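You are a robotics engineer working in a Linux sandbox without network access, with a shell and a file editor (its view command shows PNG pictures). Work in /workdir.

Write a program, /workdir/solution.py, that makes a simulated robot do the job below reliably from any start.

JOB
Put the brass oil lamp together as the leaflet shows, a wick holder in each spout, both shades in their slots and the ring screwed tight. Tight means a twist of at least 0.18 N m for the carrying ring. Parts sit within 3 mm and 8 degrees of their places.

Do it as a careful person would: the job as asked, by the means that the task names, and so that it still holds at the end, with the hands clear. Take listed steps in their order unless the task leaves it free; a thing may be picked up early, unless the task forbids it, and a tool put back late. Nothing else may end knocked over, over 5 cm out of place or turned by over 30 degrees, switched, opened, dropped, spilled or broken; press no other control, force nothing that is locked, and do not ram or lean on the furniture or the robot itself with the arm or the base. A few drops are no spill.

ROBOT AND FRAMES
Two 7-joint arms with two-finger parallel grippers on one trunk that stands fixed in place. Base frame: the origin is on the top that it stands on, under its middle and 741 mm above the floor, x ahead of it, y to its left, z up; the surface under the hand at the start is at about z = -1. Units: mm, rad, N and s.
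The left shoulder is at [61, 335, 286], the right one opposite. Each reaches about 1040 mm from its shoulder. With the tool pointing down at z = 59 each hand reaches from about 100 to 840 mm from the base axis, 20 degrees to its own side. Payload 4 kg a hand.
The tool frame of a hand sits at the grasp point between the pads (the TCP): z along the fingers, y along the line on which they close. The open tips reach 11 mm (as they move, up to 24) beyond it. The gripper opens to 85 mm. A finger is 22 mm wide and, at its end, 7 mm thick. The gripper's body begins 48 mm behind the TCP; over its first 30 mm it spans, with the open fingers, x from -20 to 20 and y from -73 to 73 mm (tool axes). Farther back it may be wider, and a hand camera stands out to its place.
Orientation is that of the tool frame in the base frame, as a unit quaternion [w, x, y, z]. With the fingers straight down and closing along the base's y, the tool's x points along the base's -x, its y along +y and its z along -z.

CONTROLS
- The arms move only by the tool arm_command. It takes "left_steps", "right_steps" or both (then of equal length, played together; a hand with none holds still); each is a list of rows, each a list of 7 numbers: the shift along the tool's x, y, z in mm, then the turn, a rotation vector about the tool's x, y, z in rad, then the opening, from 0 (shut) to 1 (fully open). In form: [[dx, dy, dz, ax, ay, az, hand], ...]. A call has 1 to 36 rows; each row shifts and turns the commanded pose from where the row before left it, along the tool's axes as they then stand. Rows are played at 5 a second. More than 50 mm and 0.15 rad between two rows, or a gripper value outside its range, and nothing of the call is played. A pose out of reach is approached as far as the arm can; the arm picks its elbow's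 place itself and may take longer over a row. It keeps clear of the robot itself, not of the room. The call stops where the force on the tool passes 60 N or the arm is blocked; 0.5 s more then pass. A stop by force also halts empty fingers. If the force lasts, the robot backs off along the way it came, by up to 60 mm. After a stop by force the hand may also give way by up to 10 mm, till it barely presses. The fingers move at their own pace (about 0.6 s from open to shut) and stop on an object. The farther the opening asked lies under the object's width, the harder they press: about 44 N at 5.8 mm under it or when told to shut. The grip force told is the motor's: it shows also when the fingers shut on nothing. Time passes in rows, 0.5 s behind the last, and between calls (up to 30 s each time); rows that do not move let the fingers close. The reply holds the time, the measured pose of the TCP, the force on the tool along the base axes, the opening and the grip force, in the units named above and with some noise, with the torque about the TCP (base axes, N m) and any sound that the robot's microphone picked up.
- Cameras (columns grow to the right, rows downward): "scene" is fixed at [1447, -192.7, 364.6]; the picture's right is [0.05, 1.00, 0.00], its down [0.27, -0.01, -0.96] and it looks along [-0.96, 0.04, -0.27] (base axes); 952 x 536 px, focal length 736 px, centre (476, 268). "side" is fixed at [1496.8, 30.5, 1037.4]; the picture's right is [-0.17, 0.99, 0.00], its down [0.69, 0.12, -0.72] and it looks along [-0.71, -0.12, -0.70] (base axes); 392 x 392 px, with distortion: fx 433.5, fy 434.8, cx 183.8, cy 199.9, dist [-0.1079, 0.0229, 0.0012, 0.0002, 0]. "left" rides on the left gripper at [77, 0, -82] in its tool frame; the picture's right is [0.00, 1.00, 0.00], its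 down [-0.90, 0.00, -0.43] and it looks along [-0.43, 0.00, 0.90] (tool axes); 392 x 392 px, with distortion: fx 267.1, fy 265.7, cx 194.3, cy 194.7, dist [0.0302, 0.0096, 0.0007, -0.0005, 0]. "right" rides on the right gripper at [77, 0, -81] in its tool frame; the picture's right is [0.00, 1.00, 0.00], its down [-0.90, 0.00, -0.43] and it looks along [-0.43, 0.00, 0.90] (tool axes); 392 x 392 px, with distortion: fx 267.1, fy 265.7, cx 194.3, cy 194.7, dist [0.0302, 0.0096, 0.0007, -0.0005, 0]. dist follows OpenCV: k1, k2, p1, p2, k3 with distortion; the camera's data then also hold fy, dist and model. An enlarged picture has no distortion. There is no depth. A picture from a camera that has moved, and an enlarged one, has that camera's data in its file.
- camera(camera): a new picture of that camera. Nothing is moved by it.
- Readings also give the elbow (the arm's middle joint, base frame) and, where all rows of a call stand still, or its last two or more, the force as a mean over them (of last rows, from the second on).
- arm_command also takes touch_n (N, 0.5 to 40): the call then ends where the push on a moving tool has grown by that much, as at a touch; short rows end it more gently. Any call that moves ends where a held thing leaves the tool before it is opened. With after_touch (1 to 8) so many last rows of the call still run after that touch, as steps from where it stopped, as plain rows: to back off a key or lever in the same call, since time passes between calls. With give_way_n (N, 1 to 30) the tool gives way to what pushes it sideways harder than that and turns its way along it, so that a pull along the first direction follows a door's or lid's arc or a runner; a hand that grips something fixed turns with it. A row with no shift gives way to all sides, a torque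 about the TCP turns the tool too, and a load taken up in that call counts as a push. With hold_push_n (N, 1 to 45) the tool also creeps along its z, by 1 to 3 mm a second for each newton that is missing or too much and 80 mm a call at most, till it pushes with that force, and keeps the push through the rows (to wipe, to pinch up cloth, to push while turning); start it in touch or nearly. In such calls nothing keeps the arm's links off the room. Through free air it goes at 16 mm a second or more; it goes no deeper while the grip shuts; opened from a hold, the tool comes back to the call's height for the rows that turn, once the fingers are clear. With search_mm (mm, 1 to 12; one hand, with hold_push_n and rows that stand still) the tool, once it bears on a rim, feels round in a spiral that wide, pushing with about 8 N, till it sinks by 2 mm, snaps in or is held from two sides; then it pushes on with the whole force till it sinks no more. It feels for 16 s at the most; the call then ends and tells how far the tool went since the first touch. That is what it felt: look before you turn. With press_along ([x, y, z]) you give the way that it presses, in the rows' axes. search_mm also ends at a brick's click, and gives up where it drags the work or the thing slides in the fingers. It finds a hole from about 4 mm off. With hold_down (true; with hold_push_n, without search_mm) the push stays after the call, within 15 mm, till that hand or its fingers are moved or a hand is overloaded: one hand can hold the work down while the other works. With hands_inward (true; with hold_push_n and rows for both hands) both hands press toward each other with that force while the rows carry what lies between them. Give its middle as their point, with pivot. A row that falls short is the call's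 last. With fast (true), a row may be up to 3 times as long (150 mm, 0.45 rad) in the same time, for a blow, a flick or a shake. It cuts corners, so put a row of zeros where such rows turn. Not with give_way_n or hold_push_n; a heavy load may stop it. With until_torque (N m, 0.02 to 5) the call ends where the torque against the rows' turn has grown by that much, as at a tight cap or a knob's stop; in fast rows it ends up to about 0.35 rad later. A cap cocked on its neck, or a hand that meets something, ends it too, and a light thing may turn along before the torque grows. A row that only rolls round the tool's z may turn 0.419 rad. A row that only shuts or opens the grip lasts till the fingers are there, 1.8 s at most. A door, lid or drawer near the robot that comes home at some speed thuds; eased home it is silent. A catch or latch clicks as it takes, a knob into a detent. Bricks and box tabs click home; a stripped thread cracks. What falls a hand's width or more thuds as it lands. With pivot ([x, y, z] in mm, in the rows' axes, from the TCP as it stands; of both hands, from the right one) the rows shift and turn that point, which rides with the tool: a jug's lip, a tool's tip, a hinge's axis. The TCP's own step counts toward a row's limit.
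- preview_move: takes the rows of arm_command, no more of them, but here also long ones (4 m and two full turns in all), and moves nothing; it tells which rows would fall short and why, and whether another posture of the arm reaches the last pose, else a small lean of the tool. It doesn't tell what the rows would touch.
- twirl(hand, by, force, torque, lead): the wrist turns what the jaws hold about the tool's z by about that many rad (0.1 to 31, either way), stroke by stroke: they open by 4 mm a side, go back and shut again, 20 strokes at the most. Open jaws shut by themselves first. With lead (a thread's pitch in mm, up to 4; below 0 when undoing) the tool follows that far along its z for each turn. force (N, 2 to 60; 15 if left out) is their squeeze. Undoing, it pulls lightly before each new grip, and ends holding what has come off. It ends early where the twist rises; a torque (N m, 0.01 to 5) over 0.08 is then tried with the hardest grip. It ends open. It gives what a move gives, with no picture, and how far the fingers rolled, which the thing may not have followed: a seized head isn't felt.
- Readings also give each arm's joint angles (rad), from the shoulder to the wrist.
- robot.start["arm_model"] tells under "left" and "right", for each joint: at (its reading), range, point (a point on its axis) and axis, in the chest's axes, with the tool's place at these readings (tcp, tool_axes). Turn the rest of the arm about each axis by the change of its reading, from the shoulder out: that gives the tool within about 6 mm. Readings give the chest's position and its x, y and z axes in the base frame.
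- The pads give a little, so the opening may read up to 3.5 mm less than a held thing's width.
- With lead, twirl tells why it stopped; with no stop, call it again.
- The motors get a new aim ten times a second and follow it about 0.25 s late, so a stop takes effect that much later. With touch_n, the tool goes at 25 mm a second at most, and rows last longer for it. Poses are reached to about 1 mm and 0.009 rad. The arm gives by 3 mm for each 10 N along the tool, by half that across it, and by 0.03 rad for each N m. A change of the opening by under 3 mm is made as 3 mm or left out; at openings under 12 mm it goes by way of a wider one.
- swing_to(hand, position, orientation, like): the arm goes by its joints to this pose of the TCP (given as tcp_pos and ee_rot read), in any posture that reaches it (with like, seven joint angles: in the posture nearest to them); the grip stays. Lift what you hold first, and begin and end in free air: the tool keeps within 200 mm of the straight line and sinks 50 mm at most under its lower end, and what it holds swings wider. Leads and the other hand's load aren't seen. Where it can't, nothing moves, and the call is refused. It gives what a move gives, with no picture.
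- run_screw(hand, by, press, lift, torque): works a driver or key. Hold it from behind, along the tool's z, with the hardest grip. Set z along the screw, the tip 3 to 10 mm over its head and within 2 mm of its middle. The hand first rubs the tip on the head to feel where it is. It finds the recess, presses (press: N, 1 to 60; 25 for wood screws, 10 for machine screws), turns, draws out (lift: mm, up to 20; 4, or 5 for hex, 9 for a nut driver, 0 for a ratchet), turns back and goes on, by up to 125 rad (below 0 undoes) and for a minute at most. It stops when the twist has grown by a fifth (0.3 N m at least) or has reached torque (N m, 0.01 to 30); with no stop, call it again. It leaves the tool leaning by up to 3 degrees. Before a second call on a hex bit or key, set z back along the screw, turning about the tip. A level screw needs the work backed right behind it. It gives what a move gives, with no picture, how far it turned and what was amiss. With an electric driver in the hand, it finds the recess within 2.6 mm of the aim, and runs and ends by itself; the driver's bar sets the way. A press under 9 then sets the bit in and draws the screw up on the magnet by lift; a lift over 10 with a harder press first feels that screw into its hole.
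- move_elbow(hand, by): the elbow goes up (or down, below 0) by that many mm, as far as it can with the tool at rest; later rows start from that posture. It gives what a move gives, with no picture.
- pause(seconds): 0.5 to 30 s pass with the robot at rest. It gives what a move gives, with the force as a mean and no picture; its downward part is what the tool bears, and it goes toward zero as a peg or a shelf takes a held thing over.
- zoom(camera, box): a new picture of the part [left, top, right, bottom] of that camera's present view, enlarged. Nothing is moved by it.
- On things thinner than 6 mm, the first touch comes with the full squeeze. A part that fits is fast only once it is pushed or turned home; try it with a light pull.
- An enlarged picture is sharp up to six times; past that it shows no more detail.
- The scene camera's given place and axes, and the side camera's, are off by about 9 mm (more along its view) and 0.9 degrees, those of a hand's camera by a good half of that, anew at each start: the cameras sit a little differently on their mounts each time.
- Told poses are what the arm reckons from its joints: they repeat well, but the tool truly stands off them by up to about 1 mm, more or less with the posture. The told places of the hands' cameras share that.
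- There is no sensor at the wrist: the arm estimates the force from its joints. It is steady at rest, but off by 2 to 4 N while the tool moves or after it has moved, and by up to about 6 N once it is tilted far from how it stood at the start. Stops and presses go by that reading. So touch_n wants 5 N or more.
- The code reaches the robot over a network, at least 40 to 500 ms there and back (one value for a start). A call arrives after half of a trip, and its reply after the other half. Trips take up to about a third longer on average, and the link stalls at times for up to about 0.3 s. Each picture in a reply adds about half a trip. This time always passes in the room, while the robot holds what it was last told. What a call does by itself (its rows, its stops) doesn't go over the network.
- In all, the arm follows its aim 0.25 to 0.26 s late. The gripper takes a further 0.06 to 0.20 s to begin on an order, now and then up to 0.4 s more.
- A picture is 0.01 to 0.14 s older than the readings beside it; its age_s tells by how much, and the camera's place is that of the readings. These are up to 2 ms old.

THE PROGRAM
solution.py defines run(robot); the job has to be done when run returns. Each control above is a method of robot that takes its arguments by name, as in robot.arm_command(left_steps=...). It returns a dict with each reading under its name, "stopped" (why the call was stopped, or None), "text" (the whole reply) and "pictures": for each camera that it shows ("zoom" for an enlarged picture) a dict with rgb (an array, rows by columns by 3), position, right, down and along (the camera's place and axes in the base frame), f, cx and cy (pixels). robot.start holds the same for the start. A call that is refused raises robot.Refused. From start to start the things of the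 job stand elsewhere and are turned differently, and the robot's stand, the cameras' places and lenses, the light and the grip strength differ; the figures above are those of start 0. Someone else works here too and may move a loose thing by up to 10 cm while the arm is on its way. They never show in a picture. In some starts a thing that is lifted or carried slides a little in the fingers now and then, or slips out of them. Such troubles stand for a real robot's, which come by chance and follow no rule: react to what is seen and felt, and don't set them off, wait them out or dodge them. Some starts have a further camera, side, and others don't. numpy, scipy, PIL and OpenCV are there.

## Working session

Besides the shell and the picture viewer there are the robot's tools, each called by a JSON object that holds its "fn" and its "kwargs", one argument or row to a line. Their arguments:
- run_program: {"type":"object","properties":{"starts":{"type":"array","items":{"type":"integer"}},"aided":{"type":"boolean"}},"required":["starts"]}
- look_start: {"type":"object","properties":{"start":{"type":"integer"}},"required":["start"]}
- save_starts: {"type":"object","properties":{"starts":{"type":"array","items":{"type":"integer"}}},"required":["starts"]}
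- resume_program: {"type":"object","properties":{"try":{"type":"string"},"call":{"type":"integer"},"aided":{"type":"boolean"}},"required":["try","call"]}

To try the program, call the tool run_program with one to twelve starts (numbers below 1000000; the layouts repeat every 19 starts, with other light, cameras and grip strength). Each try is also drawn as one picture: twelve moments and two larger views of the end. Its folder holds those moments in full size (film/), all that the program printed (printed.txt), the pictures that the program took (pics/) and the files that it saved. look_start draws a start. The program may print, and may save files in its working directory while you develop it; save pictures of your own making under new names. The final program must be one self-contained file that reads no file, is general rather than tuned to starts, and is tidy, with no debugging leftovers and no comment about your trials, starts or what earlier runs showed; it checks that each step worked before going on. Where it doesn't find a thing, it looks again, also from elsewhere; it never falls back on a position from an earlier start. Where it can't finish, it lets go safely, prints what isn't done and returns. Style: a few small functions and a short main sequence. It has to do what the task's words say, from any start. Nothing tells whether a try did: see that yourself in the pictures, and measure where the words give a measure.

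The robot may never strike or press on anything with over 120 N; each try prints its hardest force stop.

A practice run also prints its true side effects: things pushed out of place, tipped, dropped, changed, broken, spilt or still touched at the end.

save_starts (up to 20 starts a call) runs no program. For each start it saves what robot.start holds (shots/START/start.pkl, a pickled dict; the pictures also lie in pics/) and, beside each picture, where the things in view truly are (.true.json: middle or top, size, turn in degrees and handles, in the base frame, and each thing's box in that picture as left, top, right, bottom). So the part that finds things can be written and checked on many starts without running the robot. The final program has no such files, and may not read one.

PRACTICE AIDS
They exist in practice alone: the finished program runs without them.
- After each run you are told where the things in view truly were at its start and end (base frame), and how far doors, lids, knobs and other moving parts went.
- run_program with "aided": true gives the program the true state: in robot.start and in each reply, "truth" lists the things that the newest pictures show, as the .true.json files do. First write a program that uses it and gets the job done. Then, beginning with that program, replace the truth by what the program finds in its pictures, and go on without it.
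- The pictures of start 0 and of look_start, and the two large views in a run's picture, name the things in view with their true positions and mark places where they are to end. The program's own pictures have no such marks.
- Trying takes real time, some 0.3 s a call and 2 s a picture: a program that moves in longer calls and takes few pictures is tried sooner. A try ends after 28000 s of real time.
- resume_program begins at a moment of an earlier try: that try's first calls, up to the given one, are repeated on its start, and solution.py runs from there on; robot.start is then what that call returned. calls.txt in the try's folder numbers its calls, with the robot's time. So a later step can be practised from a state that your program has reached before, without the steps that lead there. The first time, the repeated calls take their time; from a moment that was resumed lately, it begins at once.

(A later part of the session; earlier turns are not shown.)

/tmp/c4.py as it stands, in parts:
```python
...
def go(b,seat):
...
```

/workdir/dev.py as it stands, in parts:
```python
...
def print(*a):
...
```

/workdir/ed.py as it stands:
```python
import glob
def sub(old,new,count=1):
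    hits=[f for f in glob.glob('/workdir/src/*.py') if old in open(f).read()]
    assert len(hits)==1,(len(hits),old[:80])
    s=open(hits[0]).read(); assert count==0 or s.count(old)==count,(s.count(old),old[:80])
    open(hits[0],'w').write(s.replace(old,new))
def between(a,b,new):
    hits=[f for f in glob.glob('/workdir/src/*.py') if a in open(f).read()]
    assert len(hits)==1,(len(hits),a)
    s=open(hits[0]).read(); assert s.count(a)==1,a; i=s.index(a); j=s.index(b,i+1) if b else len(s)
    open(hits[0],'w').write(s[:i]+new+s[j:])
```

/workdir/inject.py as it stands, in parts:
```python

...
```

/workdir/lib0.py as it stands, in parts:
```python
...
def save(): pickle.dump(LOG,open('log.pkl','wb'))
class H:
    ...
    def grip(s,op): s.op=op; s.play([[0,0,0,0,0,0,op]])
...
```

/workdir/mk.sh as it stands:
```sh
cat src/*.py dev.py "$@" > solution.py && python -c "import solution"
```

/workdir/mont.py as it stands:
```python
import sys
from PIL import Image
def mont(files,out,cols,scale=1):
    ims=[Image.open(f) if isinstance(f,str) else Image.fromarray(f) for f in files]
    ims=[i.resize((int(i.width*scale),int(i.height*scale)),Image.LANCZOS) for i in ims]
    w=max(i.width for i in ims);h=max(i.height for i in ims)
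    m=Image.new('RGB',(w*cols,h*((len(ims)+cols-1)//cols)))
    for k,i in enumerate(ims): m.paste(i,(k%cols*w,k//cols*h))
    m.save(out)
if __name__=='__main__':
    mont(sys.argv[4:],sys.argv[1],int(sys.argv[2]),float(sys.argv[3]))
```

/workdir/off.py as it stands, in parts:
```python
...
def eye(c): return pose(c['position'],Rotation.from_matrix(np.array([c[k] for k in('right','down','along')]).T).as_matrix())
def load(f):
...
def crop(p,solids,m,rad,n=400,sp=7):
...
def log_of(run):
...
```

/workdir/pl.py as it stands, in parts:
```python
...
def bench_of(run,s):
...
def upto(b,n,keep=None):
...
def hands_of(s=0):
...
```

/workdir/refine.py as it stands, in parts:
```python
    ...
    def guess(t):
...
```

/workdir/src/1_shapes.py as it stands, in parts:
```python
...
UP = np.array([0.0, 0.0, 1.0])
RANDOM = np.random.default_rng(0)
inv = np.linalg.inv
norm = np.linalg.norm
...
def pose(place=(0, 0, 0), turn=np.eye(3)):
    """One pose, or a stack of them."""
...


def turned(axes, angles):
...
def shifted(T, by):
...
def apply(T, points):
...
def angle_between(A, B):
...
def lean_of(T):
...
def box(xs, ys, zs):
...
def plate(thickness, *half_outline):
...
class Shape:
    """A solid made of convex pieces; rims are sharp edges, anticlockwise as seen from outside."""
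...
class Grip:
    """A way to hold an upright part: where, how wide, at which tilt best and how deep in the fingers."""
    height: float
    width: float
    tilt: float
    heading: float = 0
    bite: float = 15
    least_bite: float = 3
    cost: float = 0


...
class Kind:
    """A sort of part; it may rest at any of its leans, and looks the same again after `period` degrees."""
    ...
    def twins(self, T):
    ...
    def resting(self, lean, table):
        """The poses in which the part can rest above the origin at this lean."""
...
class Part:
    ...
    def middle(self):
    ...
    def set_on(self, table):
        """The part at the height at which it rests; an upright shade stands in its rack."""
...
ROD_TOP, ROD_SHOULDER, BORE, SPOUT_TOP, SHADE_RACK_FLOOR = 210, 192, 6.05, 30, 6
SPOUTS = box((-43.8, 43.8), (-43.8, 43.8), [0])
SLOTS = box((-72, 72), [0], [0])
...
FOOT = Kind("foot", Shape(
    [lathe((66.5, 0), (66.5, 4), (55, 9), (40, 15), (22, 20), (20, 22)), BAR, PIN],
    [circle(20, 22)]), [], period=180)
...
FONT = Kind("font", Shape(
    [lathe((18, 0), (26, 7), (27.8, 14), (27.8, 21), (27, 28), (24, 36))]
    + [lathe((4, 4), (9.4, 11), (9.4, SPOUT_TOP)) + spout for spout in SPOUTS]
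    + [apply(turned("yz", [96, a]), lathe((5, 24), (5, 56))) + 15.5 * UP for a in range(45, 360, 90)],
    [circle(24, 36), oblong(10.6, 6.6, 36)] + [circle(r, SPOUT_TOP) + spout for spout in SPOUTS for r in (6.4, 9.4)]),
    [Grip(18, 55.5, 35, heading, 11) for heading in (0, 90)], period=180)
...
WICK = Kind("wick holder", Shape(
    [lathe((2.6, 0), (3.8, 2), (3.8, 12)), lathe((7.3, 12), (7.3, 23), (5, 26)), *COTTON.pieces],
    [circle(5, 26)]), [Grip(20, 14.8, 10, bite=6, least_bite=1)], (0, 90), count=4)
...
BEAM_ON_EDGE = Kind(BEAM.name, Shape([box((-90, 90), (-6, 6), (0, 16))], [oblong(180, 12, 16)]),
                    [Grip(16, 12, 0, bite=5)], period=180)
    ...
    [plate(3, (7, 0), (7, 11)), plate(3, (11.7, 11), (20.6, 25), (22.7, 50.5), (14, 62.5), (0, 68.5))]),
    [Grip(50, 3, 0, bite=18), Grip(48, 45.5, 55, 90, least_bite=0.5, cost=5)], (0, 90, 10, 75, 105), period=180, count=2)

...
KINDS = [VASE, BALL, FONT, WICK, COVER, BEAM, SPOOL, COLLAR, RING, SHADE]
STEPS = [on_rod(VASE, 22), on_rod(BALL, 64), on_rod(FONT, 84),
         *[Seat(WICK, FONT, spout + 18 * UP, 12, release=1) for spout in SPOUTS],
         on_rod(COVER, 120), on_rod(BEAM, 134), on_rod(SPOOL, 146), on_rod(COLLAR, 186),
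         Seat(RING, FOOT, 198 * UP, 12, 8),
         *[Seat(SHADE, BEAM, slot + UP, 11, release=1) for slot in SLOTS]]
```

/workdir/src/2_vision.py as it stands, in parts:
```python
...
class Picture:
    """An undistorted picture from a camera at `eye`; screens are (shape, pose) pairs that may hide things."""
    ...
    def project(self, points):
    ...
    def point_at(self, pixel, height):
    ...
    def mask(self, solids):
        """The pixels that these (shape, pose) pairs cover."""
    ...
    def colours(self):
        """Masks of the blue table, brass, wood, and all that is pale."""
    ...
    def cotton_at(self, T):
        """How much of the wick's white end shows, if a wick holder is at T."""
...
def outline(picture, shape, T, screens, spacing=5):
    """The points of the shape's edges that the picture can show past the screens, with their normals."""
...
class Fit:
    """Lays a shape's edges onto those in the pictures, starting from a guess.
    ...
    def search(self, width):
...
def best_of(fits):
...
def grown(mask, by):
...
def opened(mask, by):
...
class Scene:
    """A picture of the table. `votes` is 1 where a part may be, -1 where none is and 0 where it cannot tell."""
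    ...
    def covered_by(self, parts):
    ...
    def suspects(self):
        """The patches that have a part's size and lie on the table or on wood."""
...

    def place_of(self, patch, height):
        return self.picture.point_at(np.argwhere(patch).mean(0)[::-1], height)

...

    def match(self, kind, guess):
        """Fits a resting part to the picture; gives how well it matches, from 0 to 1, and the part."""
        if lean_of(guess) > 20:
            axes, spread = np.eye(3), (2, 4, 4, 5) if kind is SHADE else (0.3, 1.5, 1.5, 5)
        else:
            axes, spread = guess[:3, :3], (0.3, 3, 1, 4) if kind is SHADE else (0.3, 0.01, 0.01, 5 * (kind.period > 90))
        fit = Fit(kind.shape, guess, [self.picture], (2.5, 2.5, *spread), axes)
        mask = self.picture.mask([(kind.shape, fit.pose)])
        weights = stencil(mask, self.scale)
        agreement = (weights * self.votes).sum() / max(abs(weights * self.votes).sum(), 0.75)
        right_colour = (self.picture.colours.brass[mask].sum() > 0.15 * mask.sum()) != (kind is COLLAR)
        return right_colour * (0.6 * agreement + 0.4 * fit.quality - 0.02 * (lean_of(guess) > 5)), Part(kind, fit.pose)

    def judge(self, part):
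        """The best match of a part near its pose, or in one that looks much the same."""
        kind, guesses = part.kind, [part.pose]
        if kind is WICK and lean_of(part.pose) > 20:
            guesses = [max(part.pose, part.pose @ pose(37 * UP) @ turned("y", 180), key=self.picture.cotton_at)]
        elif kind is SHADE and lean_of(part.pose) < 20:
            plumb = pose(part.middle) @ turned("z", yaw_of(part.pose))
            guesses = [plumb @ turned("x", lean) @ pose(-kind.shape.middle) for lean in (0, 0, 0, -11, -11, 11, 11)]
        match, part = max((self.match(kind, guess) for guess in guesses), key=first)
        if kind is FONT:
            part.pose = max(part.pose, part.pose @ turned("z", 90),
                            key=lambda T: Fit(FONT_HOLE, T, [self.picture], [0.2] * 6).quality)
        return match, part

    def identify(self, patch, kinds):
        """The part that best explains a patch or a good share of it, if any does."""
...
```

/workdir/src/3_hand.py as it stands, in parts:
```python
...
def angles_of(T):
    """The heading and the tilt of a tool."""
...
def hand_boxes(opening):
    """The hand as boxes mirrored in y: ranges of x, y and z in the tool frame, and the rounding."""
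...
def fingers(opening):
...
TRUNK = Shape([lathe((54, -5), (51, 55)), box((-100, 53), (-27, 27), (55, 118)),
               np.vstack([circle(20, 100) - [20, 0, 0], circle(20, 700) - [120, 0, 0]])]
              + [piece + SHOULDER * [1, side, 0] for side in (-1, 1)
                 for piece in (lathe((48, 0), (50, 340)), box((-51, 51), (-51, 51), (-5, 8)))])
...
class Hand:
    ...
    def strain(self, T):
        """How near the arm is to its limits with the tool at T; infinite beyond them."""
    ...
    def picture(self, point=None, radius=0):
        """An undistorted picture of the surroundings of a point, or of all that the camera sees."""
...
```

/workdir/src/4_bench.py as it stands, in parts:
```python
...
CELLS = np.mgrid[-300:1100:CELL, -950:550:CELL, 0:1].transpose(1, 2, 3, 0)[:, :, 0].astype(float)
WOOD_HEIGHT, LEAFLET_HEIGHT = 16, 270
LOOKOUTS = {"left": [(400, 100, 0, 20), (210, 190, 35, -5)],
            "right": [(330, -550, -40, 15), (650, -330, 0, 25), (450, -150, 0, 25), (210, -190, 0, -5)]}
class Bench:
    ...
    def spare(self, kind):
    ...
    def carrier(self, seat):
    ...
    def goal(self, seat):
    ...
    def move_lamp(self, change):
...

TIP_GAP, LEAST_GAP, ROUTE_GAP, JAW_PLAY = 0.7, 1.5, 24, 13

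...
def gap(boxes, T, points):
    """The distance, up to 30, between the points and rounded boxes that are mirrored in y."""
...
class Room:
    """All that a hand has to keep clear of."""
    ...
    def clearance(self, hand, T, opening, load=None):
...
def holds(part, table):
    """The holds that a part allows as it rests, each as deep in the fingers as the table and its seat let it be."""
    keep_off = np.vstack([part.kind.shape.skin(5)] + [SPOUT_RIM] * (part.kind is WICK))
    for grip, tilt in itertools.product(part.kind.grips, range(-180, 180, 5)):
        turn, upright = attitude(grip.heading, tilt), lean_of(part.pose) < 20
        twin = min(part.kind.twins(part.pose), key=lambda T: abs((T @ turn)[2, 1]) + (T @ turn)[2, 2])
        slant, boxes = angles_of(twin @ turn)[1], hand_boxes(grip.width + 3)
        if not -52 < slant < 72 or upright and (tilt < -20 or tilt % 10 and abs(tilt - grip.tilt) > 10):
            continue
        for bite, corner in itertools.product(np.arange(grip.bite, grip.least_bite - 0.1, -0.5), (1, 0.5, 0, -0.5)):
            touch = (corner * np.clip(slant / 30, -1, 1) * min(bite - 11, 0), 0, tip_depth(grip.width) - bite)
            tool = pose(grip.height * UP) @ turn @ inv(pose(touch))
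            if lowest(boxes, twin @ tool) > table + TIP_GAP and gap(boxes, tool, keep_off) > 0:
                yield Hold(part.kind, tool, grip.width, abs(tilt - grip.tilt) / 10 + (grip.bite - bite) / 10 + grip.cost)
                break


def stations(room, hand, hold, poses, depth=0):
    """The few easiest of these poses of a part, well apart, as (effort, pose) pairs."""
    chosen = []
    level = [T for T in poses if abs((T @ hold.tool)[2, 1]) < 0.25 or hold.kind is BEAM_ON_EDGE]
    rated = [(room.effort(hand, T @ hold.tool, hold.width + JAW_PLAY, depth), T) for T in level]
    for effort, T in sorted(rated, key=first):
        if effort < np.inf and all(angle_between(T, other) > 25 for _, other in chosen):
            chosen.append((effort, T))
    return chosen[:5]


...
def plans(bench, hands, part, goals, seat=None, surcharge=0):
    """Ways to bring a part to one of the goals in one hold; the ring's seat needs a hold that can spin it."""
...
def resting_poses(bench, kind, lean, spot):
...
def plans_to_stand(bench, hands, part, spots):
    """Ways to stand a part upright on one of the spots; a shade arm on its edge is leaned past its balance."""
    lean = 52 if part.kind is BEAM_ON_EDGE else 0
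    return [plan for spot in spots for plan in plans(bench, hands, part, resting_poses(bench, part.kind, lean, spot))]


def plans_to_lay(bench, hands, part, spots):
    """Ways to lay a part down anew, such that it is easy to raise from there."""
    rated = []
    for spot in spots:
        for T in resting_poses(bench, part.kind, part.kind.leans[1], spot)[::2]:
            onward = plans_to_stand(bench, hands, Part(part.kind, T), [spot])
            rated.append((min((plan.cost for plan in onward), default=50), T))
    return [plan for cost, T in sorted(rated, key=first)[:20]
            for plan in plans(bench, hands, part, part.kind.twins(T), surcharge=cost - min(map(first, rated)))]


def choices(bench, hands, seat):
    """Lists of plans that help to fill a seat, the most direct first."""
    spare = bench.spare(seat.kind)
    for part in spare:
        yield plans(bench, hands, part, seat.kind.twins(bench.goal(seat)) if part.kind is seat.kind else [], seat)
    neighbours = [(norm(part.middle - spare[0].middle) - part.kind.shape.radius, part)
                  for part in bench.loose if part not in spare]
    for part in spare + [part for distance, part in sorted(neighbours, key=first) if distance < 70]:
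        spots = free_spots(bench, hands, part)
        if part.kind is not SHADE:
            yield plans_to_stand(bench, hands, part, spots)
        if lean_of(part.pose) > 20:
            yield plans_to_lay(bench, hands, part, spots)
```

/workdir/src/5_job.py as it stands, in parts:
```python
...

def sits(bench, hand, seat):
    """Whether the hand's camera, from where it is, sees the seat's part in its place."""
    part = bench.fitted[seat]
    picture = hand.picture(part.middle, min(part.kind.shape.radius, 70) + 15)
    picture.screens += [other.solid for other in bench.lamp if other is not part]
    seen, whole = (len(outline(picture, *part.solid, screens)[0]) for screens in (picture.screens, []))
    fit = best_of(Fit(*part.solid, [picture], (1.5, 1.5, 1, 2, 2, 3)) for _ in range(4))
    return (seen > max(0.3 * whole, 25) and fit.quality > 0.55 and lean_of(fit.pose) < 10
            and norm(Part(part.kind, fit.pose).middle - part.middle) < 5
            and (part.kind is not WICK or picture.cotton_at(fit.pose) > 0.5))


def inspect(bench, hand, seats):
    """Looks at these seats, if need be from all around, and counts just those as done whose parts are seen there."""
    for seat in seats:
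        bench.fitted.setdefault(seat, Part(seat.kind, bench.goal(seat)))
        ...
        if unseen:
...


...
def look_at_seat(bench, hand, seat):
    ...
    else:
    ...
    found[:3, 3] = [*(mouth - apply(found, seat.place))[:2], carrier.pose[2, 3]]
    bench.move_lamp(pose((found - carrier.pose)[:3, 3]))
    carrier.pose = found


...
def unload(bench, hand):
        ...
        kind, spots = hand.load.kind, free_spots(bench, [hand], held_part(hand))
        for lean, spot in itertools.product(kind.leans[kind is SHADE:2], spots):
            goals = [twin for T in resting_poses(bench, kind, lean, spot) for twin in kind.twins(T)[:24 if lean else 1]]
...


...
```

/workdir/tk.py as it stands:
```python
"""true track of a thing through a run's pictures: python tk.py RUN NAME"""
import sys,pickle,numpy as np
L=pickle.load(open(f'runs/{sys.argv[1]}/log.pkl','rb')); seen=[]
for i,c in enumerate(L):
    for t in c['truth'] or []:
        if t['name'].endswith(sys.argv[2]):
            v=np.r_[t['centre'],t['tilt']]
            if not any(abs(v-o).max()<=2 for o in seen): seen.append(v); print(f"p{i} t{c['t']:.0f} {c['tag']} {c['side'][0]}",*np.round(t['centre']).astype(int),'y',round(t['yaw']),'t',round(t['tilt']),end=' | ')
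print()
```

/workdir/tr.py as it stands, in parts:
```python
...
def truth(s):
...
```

View /tmp/m.png

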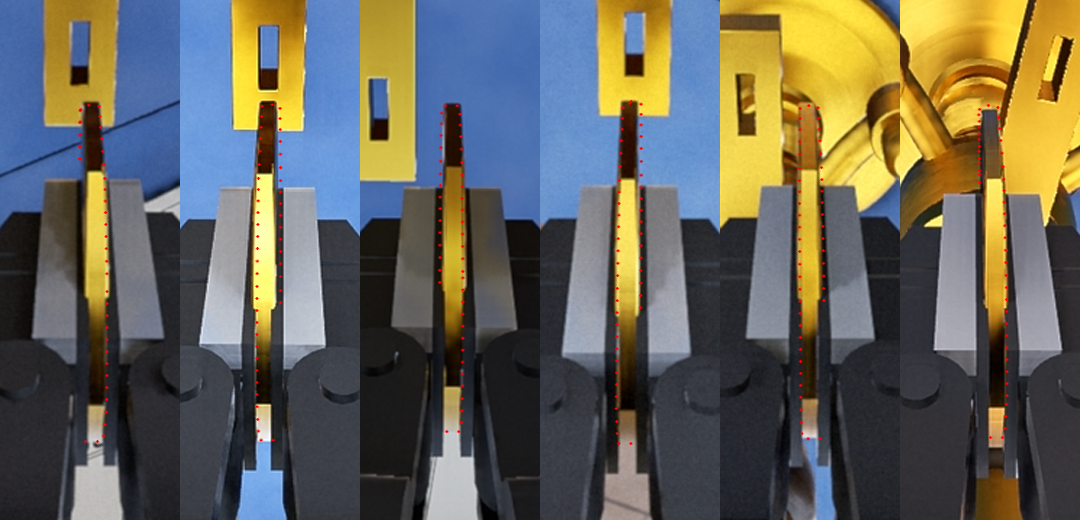

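```bash
cd /workdir; cat > /tmp/e7.py <<'EOF'
import sys; sys.path.insert(0,'/workdir')
from ed import *
between('SHADE = Kind("shade"','def on_rod','''LEAF = [(11.7, 11), (20.6, 25), (22.7, 50.5), (14, 62.5), (0, 68.5)]
SHADE = Kind("shade", Shape(
    [plate(3, (7, 0), (7, 11)), plate(3, *LEAF)],
    [np.array([[x, -1.5, z], [x, 1.5, z], [u, 1.5, w], [u, -1.5, w]]) * [side, side, 1]
     for (x, z), (u, w) in zip(LEAF[1:3], LEAF[2:]) for side in (-1, 1)]),
    [Grip(50, 3, 0, bite=18), Grip(48, 45.5, 55, 90, least_bite=0.5, cost=5)], (0, 90, 10), period=180, count=2)


''')
EOF
python /tmp/e7.py; cat > /tmp/grab.py <<'EOF'
import sys; sys.path.insert(0,'/workdir')
from off import *
out=[];lying=[]
for d in sorted(glob.glob('runs/01[35]*')):
    r=d[5:]; L=log_of(r)
    for i,c in enumerate(L):
        ts=[t for t in c['truth'] or [] if t['name']=='lamp shade']
        if c['tag']=='look_in_hand' and c['fits'] and c['fits'][0][0]=='SHADE' and ts: out.append((r,i,c))
        elif c['f']>400 and any(t['tilt']>30 and t['centre'][2]>-50 for t in ts) and c['tag'] in('take','look_around') and (c['tag']=='take' or sum(x[0]==r for x in lying)<8): lying.append((r,i,c))
pickle.dump((out,lying),open('/tmp/shades.pkl','wb')); print(len(out),len(lying))
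EOF
python /tmp/grab.py; cat >> off.py <<'EOF'
def pic_of(c):
    c=dict(c); c['rgb']=cv2.imdecode(c['png'],1); p=Picture(c,c['eye'],[(fingers(c['w']),c['at']),(TRUNK,pose())]); p.c=c; return p
EOF
cat > /tmp/t1.py <<'EOF'
import sys; sys.path.insert(0,'/workdir')
from off import *
out,_=pickle.load(open('/tmp/shades.pkl','rb')); R=[]
for r,i,c in out:
    if c['w']>10: continue
    p=pic_of(c); T=c['fits'][0][3].copy(); t=min([t for t in c['truth'] if t['name']=='lamp shade'],key=lambda t:norm(t['centre']-T[:3,3]))
    if norm(t['centre']-apply(T,34.25*UP))>4: continue
    ax=c['at'][:3,:3]; row=[]
    for G in (T,shifted(T,ax@[RANDOM.normal()*3,0,RANDOM.normal()*3])):
        a=best_of(Fit(SHADE.shape,G,[p],(1.5,1,.7,.5,.5,.5),ax) for _ in range(2)); b=best_of(Fit(SHADE.shape,G,[p],(4,1,4,2,6,2),ax) for _ in range(5))
        e=lambda P:norm(P[:3,3]-(t['centre']-34.25*T[:3,2]))
        row+=[e(G),e(a.pose),e(b.pose),b.quality-a.quality]
    R.append(row)
R=np.array(R); print(len(R),'mean',R.mean(0),'max',R.max(0)); print(R[np.argsort(-R[:,3])[:4]]); print(R[np.argsort(-R[:,4])[:6],4:])
EOF
python /tmp/t1.py
```

```text
40 47
29 mean [1.43 1.45 2.23 0.04 4.32 3.5  3.52 0.07] max [ 3.38  4.32  9.36  0.1  11.1  12.09 11.09  0.25]
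[[ 0.68  1.03  1.45  0.1   4.74  2.36  2.41 -0.02]
 [ 1.41  1.62  1.69  0.1   3.85  1.97  2.01  0.08]
 [ 1.15  1.77  1.86  0.09  4.71  3.52  5.75  0.11]
 [ 1.02  0.67  1.9   0.09  4.8   4.42  2.05  0.12]]
[[11.1  12.09  2.08  0.25]
 [ 8.04  6.61  7.51  0.2 ]
 [ 8.03  7.03  3.89  0.19]
 [ 7.45  6.79 11.09  0.12]
 [ 7.19  7.04  2.78  0.17]
 [ 5.95  5.13  1.15  0.15]]
```

```bash
cd /workdir; cat > /tmp/e8.py <<'EOF'
import sys; sys.path.insert(0,'/workdir')
from ed import *
sub('''    least_bite: float = 3
''','''    least_bite: float = 3
    tip_gap: float = 0.7
''')
sub("Grip(48, 45.5, 55, 90, least_bite=0.5, cost=5)], (0, 90, 10), period=180, count=2)","Grip(48, 45.5, 55, 90, least_bite=1, tip_gap=-0.6, cost=5)],\n    (0, 90, 10), period=180, count=2)")
sub("table + TIP_GAP","table + grip.tip_gap")
sub("TIP_GAP, LEAST_GAP, ROUTE_GAP, JAW_PLAY = 0.7, 1.5","LEAST_GAP, ROUTE_GAP, JAW_PLAY = 1.5")
between("    def match(self, kind, guess):","        mask = self.picture.mask([(kind.shape, fit.pose)])",'''    def match(self, kind, guess, propped=False):
        """Fits a resting part to the picture; gives how well it matches, from 0 to 1, and the part."""
        if lean_of(guess) > 20:
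            axes, spread = np.eye(3), (3, 6, 6, 5) if propped else (0.3, 1, 1, 5)
        else:
            axes, spread = guess[:3, :3], (0.3, 3, 1, 4) if kind is SHADE else (0.3, 0.01, 0.01, 5 * (kind.period > 90))
        fit = Fit(kind.shape, guess, [self.picture], (2.5, 2.5, *spread), axes)
''')
sub("- 0.02 * (lean_of(guess) > 5)), Part","- 0.02 * (lean_of(guess) > 5) - 0.05 * propped), Part")
sub('''        if kind is FONT:
            part.pose = max(''','''        if kind is SHADE and lean_of(part.pose) > 20 and self.picture.colours.wood[self.covered_by([part])].mean() > 0.03:
            return max([(match, part)] + [self.match(kind, T, True) for T in self.propped_poses(part)], key=first)
        if kind is FONT:
            part.pose = max(''')
sub('''    def judge(self, part):''','''    def propped_poses(self, part):
        """Poses in which a flat part looks much the same, but leans on a block or lies on it."""
        pixel, turn = self.picture.project(part.middle), shifted(part.pose, -part.middle)
        for side, slope, height in [(side, 17, 12) for side in range(0, 360, 45)] + [(0, 0, WOOD_HEIGHT + 1.5)]:
            yield pose(self.picture.point_at(pixel, self.table + height)) @ turned("zxz", [-side, slope, side]) @ turn

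    def judge(self, part):''')
sub("WOOD_HEIGHT, LEAFLET_HEIGHT = 16, 270\n","")
sub("SPOUTS = box(","WOOD_HEIGHT, LEAFLET_HEIGHT = 16, 270\nSPOUTS = box(")
sub('''            guesses = [plumb @ turned("x", lean) @ pose(-kind.shape.middle) for lean in (0, 0, 0, -11, -11, 11, 11)]
''','''            guesses = [plumb @ turned("x", lean) @ pose(-kind.shape.middle) for lean in (0, 0, 0, -11, -11, 11, 11)]
        elif kind is SHADE:
            place = self.picture.point_at(self.picture.project(part.middle), self.table + 1.5)
            yaw = np.degrees(np.arctan2(part.pose[0, 2], -part.pose[1, 2]))
            guesses = [pose(place) @ turned("xz", [90, yaw]) @ pose(-kind.shape.middle)] * 2
''')
EOF
python /tmp/e8.py; cat > /tmp/t2.py <<'EOF'
import sys; sys.path.insert(0,'/workdir')
from off import *
from tr import truth
_,ly=pickle.load(open('/tmp/shades.pkl','rb')); last=None
for r,i,c in ly:
    p=pic_of(c); t=[t for t in c['truth'] if t['name']=='lamp shade' and t['tilt']>30][0]; s=int(r.split('start')[1])
    table=[x for x in truth(s) if 'foot' in x['name']][0]['centre'][2]-105.5
    u=p.project(t['centre'])
    if not p.holds(u,60): continue
    if r!=last: print('\n',r,end=': '); last=r
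    sc=Scene(p,table); pa=[q for q in sc.suspects() if q[int(u[1]),int(u[0])]]
    part=pa and sc.identify(pa[0],KINDS)
    print(f"p{i}", f"{part.kind.name[:3]} e{norm(apply(part.pose,34.25*UP)-t['centre']):.1f} t{lean_of(part.pose):.0f}/{t['tilt']} r{np.degrees(np.arcsin(part.pose[2,0])):.0f}" if part else ('none' if pa else 'nopatch'),end=' | ')
EOF
python /tmp/t2.py; echo; grep -h "sits shade [TF]" runs/01[35]*/out.txt | python -c "
import sys,re,numpy as np
o={}
for l in sys.stdin:
    e=re.search(r'err \[([^\]]*)\]',l); there=bool(e) and np.linalg.norm(np.array(e[1].split(),float))<8
    q=max(np.array(re.search(r'q \[([^\]]*)\]',l)[1].split(),float)); o.setdefault((bool(there),'True' in l),[]).append(float(q))
for k,v in o.items(): print('there,said',k,len(v),np.percentile(v,[0,10,50,100]))"
```

```text
 015_start12: p142 sha e1.5 t90/90 r0 | p171 sha e2.0 t89/90 r-0 | 
 015_start14: p125 sha e11.7 t83/90 r0 | p131 sha e1.9 t88/90 r-0 | p204 sha e1.1 t90/90 r-0 | p206 sha e3.0 t88/90 r0 | p208 sha e2.8 t88/90 r0 | p230 sha e2.5 t88/90 r0 | p232 sha e1.7 t88/90 r0 | p234 sha e12.0 t88/90 r4 | p257 sha e2.8 t89/90 r0 | p259 sha e2.5 t88/90 r0 | 
 015_start15: p148 sha e32.1 t1/86 r0 | p150 sha e2.6 t89/86 r26 | p151 sha e1.0 t86/86 r26 | 
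 015_start18: p95 sha e2.5 t75/106 r17 | p99 none | p140 none | p142 sha e3.0 t88/90 r0 | p190 sha e0.7 t90/90 r0 | p211 sha e1.0 t89/90 r-0 | p235 sha e0.7 t90/90 r-0 | p238 sha e2.1 t88/90 r-0 | 
there,said (True, True) 53 [0.83  0.912 0.95  0.99 ]
there,said (True, False) 4 [0. 0. 0. 0.]
there,said (False, False) 14 [0.    0.042 0.31  0.52 ]
there,said (False, True) 1 [0.56 0.56 0.56 0.56]
```

```bash
cd /workdir; cat > /tmp/t3.py <<'EOF'
import sys; sys.path.insert(0,'/workdir')
from off import *
from tr import truth
_,ly=pickle.load(open('/tmp/shades.pkl','rb')); ims=[]
M=Scene.match
for r,i,c in ly:
    if (r[9:],i) not in (('14',125),('14',234),('18',99),('18',140)): continue
    p=pic_of(c); t=[t for t in c['truth'] if t['name']=='lamp shade' and t['tilt']>30][0]; s=int(r.split('start')[1])
    table=[x for x in truth(s) if 'foot' in x['name']][0]['centre'][2]-105.5; u=p.project(t['centre']); got=[]
    def m(self,k,g,pr=False):
        x=M(self,k,g,pr); got.append((round(x[0],2),pr,x[1])); return x
    Scene.match=m
    sc=Scene(p,table); pa=[q for q in sc.suspects() if q[int(u[1]),int(u[0])]]; sc.identify(pa[0],[SHADE])
    print(i,[(float(a),int(b),round(lean_of(x.pose))) for a,b,x in got if lean_of(x.pose)>20])
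    ims.append(crop(p,[max(got,key=first)[2].solid] if got else [],np.array(t['centre']),60,280))
Image.fromarray(np.hstack(ims)).save('/tmp/m.png')
EOF
python /tmp/t3.py
```

```text
125 [(0.7, 0, 90), (0.7, 0, 90), (0.77, 1, 80), (0.76, 1, 84), (0.76, 1, 98), (0.74, 1, 106), (0.76, 1, 105), (0.76, 1, 97), (0.76, 1, 84), (0.77, 1, 81), (0.8, 1, 83)]
234 [(0.77, 0, 88), (0.78, 0, 88), (0.62, 1, 84), (0.67, 1, 85), (0.7, 1, 89), (0.53, 1, 88), (0.54, 1, 91), (0.68, 1, 87), (0.64, 1, 85), (0.66, 1, 84), (0.69, 1, 85)]
99 [(0.47, 0, 90), (0.48, 0, 90)]
140 [(0.5, 0, 90), (0.51, 0, 90)]
```

View /tmp/m.png

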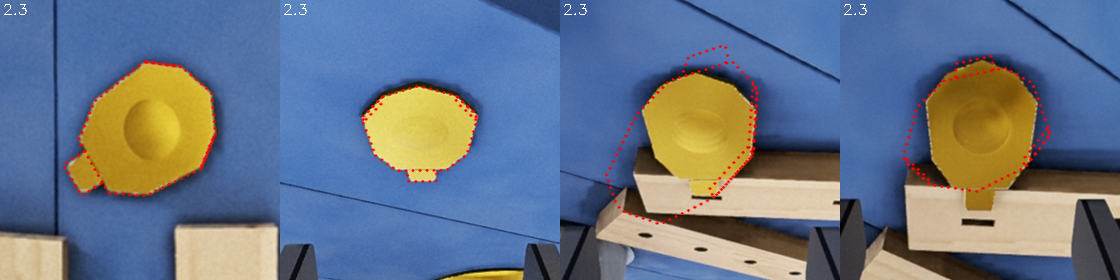

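```bash
cd /workdir; cat > /tmp/e9.py <<'EOF'
import sys; sys.path.insert(0,'/workdir')
from ed import *
sub("(0, 90, 10), period=180, count=2)","(0, 90, 10, 75, 105), period=180, count=2)")
sub("self.picture.colours.wood[self.covered_by([part])].mean() > 0.03:","self.is_by_wood(part):")
sub('''    def place_of(self''','''    def is_by_wood(self, part):
        return (grown(self.covered_by([part]), 12 * self.scale) & opened(self.picture.colours.wood, 3)).any()

    def place_of(self''')
sub('''abs((T @ hold.tool)[2, 1]) < 0.25 or hold.kind is BEAM_ON_EDGE]''','''abs((T @ hold.tool)[2, 1]) < {BEAM_ON_EDGE: 0.8, SHADE: 0.5}.get(hold.kind, 0.25)]''')
sub("kind.leans[kind is SHADE:2], spots)","kind.leans[:2], spots)")
sub('''    bench.move_lamp(pose((found - carrier.pose)[:3, 3]))
''','''    beyond_play = angle_between(found, carrier.pose) > 7
    bench.move_lamp(found @ inv(carrier.pose) if beyond_play else pose((found - carrier.pose)[:3, 3]))
''')
between("def sits(","def inspect(",'''def sits(bench, hand, seat):
    """Whether the hand's camera, from where it is, sees the seat's part in its place, give or take its carrier's play."""
    part, axis = bench.fitted[seat], bench.foot.pose
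    picture = hand.picture(part.middle, min(part.kind.shape.radius, 70) + 20)
    picture.screens += [other.solid for other in bench.lamp if other is not part]
    seen, whole = (len(outline(picture, *part.solid, screens)[0]) for screens in (picture.screens, []))
    fit = best_of(Fit(part.kind.shape, axis @ turned("z", play) @ inv(axis) @ part.pose, [picture], (1.5, 1.5, 1, 2, 2, 3))
                  for play in (0, 0, 0, -3, 3, -6, 6))
    return (seen > max(0.3 * whole, 25) and fit.quality > (0.55 if seat.carrier is FOOT else 0.65)
            and lean_of(fit.pose) < 10 and norm(apply(fit.pose - fit.guess, part.kind.shape.middle)) < 5
            and (part.kind is not WICK or picture.cotton_at(fit.pose) > 0.5))


''')
between("def plans_to_lay(","def choices(",'''def plans_to_fit(bench, hands, part, seat):
    return plans(bench, hands, part, seat.kind.twins(bench.goal(seat)), seat) if part.kind is seat.kind else []


def plans_to_lay(bench, hands, part, spots, seat):
    """Ways to lay a part down anew, such that it is easy to fit or to stand up from there."""
    rated = []
    for spot in spots:
        for T in resting_poses(bench, part.kind, part.kind.leans[1], spot)[::2]:
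            laid = Part(part.kind, T)
            onward = plans_to_fit(bench, hands, laid, seat) + plans_to_stand(bench, hands, laid, [spot])
            rated.append((min((plan.cost for plan in onward), default=50), T))
    return [plan for cost, T in sorted(rated, key=first)[:20]
            for plan in plans(bench, hands, part, part.kind.twins(T), surcharge=cost - min(map(first, rated)))]


''')
sub("yield plans(bench, hands, part, seat.kind.twins(bench.goal(seat)) if part.kind is seat.kind else [], seat)","yield plans_to_fit(bench, hands, part, seat)")
sub('''        if part.kind is not SHADE:
            yield plans_to_stand(bench, hands, part, spots)
''','''        yield plans_to_stand(bench, hands, part, spots)
''')
sub("yield plans_to_lay(bench, hands, part, spots)","yield plans_to_lay(bench, hands, part, spots, seat)")
sub('''    return [plan for spot in spots for plan in plans(bench, hands, part, resting_poses(bench, part.kind, lean, spot))]''','''    return [plan for spot in spots if part.kind is not SHADE
            for plan in plans(bench, hands, part, resting_poses(bench, part.kind, lean, spot))]''')
EOF
python /tmp/e9.py; python /tmp/t2.py | grep -E "t1[58]"; grep -h "  sits .* True" runs/01[35]*/out.txt | python -c "
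import sys,re,numpy as np
o={}
for l in sys.stdin: o.setdefault(l[8:14],[]).append(max(np.array(re.search(r'q \[([^\]]*)\]',l)[1].split(),float)))
print({k:np.sort(v)[:2].tolist() for k,v in o.items()})"
cat > /tmp/c5.py <<'EOF'
import sys; sys.path.insert(0,'/workdir')
from pl import *
exec(open('/tmp/c4.py').read().split("b=bench_of")[0].split('import *')[1])
b=bench_of('013',6); w=[p for p in b.spare(WICK) if lean_of(p.pose)>20][0]; upto(b,6,w); go(b,STEPS[6])
for yaw in (-48,): w.pose=pose((202,-178,0))@turned('z',yaw)@WICK.resting(90,b.table)[0]@pose(-18.5*UP); print('wick',yaw); go(b,STEPS[6])
EOF
python /tmp/c5.py; grep -A40 "not go home" runs/015_start6/out.txt | grep -E "==|plans" | head -3 | tr -s ' ' | cut -c1-100;  awk '/INJECT shade/{f=1} f' runs/015_start14/out.txt | grep -E "==|plan|preview" | sed -E 's/#[0-9]+ preview [0-9]+ (.).*joint ([0-9]).*/pv\1\2/; s/#[0-9]+ preview [0-9]+ (.).*/pv\1/' | tr -s ' ' | cut -c1-60 | uniq -c | tail -22 | tr -s ' ' | tr '\n' ';'
```

```text
 015_start15: p148 sha e32.2 t0/86 r0 | p150 sha e1.8 t83/86 r22 | p151 sha e1.1 t86/86 r26 | 
 015_start18: p95 sha e7.1 t100/106 r-0 | p99 sha e9.7 t105/106 r-2 | p140 sha e5.0 t101/106 r-1 | p142 sha e3.0 t88/90 r0 | p190 sha e0.6 t90/90 r-0 | p211 sha e1.1 t89/90 r-0 | p235 sha e0.7 t90/90 r-0 | p238 sha e2.1 t88/90 r-0 | 
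{'vase T': [0.87, 0.87], 'ball T': [0.9, 0.91], 'font T': [0.95, 0.96], 'wick h': [0.84, 0.85], 'font c': [0.85, 0.87], 'shade ': [0.56, 0.83], 'spool ': [0.82, 0.84], 'collar': [0.91, 0.92]}
   wick holder 18 l [74. 20.] [60. 20.] at [480.  50.   2.] lean 90 56 s
   wick holder 11 l [ 60. -45.] [-66.  45.] at [ 425. -145.   97.] lean 0 1 s
wick -48
   None 116 s
 1 plans 827; 1 plan shade aside 11 left take [ 60. -35.] leave [ 60. -35.]; 1 == shade [420. -70. -0.32] [-30. 0. -90.] cpu 324 call 848; 1 plans 0; 1 plans 804; 1 plan shade aside 11 left take [ 60. -35.] leave [ 60. -35.]; 1 == shade [340. 30. -0.32] [-30. 0. -90.] cpu 356 call 869; 1 plans 0; 1 plans 827; 1 plan shade aside 11 left take [ 60. -35.] leave [ 60. -35.]; 1 == shade [420. -70. -0.32] [-30. 0. -90.] cpu 389 call 889; 1 plans 0; 1 plans 809; 1 plan shade aside 11 left take [ 60. -35.] leave [ 60. -35.]; 1 == shade [340. 30. -0.32] [-30. 0. -90.] cpu 431 call 946; 1 plans 0; 1 plans 823; 1 plan shade aside 11 left take [ 60. -35.] leave [ 60. -35.]; 1 == shade [420. -70. -0.32] [-30. 0. -90.] cpu 462 call 967; 1 plans 0; 1 plans 809; 1 plan shade aside 11 left take [ 60. -35.] leave [ 60. -35.];
```

```bash
cd /workdir; python - <<'EOF'
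import sys; sys.path.insert(0,'/workdir')
from ed import *
sub("fit.quality > (0.55 if seat.carrier is FOOT else 0.65)","fit.quality > 0.65")
from pl import *
b=bench_of('013',6); w=[p for p in b.spare(WICK) if lean_of(p.pose)>20][0]; upto(b,6,w); H=hands_of()
w.pose=pose((202,-178,0))@turned('z',-48)@WICK.resting(90,b.table)[0]@pose(-18.5*UP); room=Room(b,w)
def near(room,T,op):
    bx=hand_boxes(op); g=[gap(bx[i:i+1],T,room.points) for i in range(len(bx))]; i=np.argmin(g)
    P=room.points[norm(room.points-T[:3,3],axis=1)<400]; j=np.argmin([gap(bx[i:i+1],T,p[None]) for p in P[::3]]); return int(i),P[::3][j].round()
hs=list(holds(w,b.table)); print([int(round(angles_of(h.tool)[1])) for h in hs])
for h in hs[::6]:
    T=min((T@h.tool for T in WICK.twins(w.pose)),key=lambda T:abs(T[2,1])+T[2,2]); print(angles_of(T).round(),[(round(x.strain(T),1).item() if x.strain(T)<1e9 else 'x',round(room.clearance(x,T,28))) for x in H],*near(room,T,28))
b=bench_of('015',14); b.foot.pose=pose((373,-274,b.table))@turned('z',115); upto(b,12); room=Room(b); sh=b.spare(SHADE)[0]; sh.pose=pose((420,-70,0))@SHADE.resting(90,b.table)[0]
seat=min(STEPS[12:],key=lambda s:b.goal(s)[1,3])
for h in list(holds(sh,b.table))[::3]:
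    for G in SHADE.twins(b.goal(seat)):
        T=G@h.tool
        if -52<angles_of(T)[1]<72: print(angles_of(T).round(),[(round(x.strain(T),1).item() if x.strain(T)<1e9 else 'x',round(room.clearance(x,T,58))) for x in H],*near(room,T,58))
EOF
```

```text
[-140, -135, -130, -125, -120, -115, -110, -105, -100, -80, -75, -70, -65, -60, -55, -50, -45, -40, -35, -30, -25, 40, 45, 50, 55, 60, 65, 70, 75, 80, 100, 105, 110, 115, 120, 125, 130, 135, 140, 145]
[ 42. -50.] [(1.1, -11), (1.0, -11)] 9 [350. -91. 123.]
[ 42. -20.] [(1.1, -2), (1.4, -2)] 0 [ 190. -165.   11.]
[42. 25.] [(1.7, -48), ('x', -48)] 11 [  88. -289.  298.]
[42. 55.] [(3.4, -55), ('x', -55)] 11 [  16. -351.  181.]
[-138.  -35.] [(1.4, -55), ('x', -55)] 11 [  78. -284.  238.]
[-138.   10.] [(1.0, -2), (5.9, -2)] 0 [ 190. -165.   11.]
[-138.   40.] [(1.0, -2), (3.0, -2)] 0 [ 190. -165.   11.]
[-155.  -50.] [('x', -9), ('x', 0)] 10 [ 250. -455.  243.]
[ 25. -50.] [('x', 16), (1.8, 16)] 1 [ 381. -286.  184.]
[-155.  -35.] [('x', 15), ('x', 15)] 1 [ 377. -289.  194.]
[ 25. -35.] [('x', 15), (1.2, 15)] 1 [ 382. -287.  186.]
[-155.   40.] [('x', 16), (2.7, 16)] 1 [ 382. -287.  192.]
[25. 40.] [('x', 16), ('x', 16)] 1 [ 375. -290.  194.]
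[-155.   55.] [('x', 16), (3.7, 16)] 1 [ 381. -286.  184.]
[25. 55.] [('x', -30), ('x', -6)] 9 [ 250. -455.  268.]
[-155.   70.] [('x', 16), ('x', 16)] 1 [ 381. -286.  184.]
[25. 70.] [('x', -55), ('x', -55)] 11 [ 140. -450.  268.]
```

```bash
cd /workdir; python - <<'EOF'
import sys; sys.path.insert(0,'/workdir')
from ed import *
between("        pixel, turn = self.picture.project(part.middle), shifted","    def judge(",'''        pixel, flat = self.picture.project(part.middle), part.set_on(self.table + WOOD_HEIGHT)
        leaning = [Part(part.kind, turned("zxz", [-side, slope, side]) @ part.pose).set_on(self.table)
                   for side in range(0, 360, 45) for slope in (14, 24)]
        return [shifted(other.pose, self.picture.point_at(pixel, other.middle[2]) - other.middle)
                for other in [flat, *leaning]]

''')
sub("(3, 6, 6, 5) if propped","(0.5, 4, 4, 5) if propped")
EOF
python /tmp/t2.py | grep -E "t1[58]"; sed -i "s/            if kind is BEAM and DICE.random() < 0.6: T = .*/            if kind is BEAM and DICE.random() < 0.7 and T[1, 3] > -290 and T[0, 3] < 700: T = T @ inv(self.load.tool) @ turned('x', 50) @ self.load.tool/" inject.py; sh mk.sh inject.py; python mock.py 3 | tail -3 & python mock.py 6 | tail -3; wait; grep -c "hook error" /tmp/mock[36]/out.txt; for s in 4 12 18; do python tk.py 015_start$s "shade arm" | cut -c1-200; done
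```

```text
 015_start15: p148 sha e32.3 t1/86 r-0 | p150 sha e5.6 t88/86 r22 | p151 none | 
 015_start18: p95 sha e6.0 t69/106 r12 | p99 none | p140 sha e8.9 t95/106 r1 | p142 sha e3.0 t88/90 r0 | p190 sha e3.0 t88/90 r0 | p211 sha e1.1 t89/90 r-0 | p235 sha e0.7 t90/90 r-0 | p238 sha e2.1 t88/90 r-0 | 
Setback: the lamp is not where it was.
Setback: the lamp is not where it was.
The lamp is put together.
Setback: the vase does not sit in its place.
Not fitted: vase, ball, font, wick holder, wick holder, wick holder, wick holder, font cover, shade arm, spool, collar, carrying ring, shade, shade.
/tmp/mock3/out.txt:0
/tmp/mock6/out.txt:0
p0 t9 calibrate l 848 -279 2 y 154 t 0 | p215 t968 look_around r 825 -281 4 y 155 t 90 | p286 t1176 take r 283 -178 2 y 165 t 0 | p287 t1191 look_in_hand r 558 -314 228 y 25 t 0 | p289 t1206 sits r 55
p0 t10 calibrate l 565 -410 -3 y 43 t 0 | p101 t728 look_around r 588 -411 -3 y 53 t 0 | p109 t753 look_in_hand r 445 -104 221 y 129 t 0 | p111 t770 sits r 429 -133 131 y 132 t 0 | 
p0 t9 calibrate l 727 -432 4 y 167 t 0 | p68 t501 look_around r 709 -407 4 y 157 t 180 | p73 t524 look_in_hand r 402 -187 231 y 107 t 180 | p75 t541 sits r 377 -207 138 y 109 t 180 | 
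```

```bash
cd /workdir && ls && wc -l src/*.py && cat mk.sh
```

```text
col.py
ctx.sh
det.py
dev.py
ed.py
el.py
ev.sh
geo.py
hm.py
ih.py
inject.py
lg.sh
lib0.py
lv.py
mk.sh
mock.py
mont.py
off.py
ov1.py
ov2.py
pics
pl.py
plan.py
refine.py
runs
sb.py
shots
solution.py
src
start0
sv.py
t_ring.py
t_survey.py
tk.py
tr.py
vw.py
  273 src/1_shapes.py
  327 src/2_vision.py
  212 src/3_hand.py
  329 src/4_bench.py
  462 src/5_job.py
 1603 total
cat src/*.py dev.py "$@" > solution.py && python -c "import solution"
```

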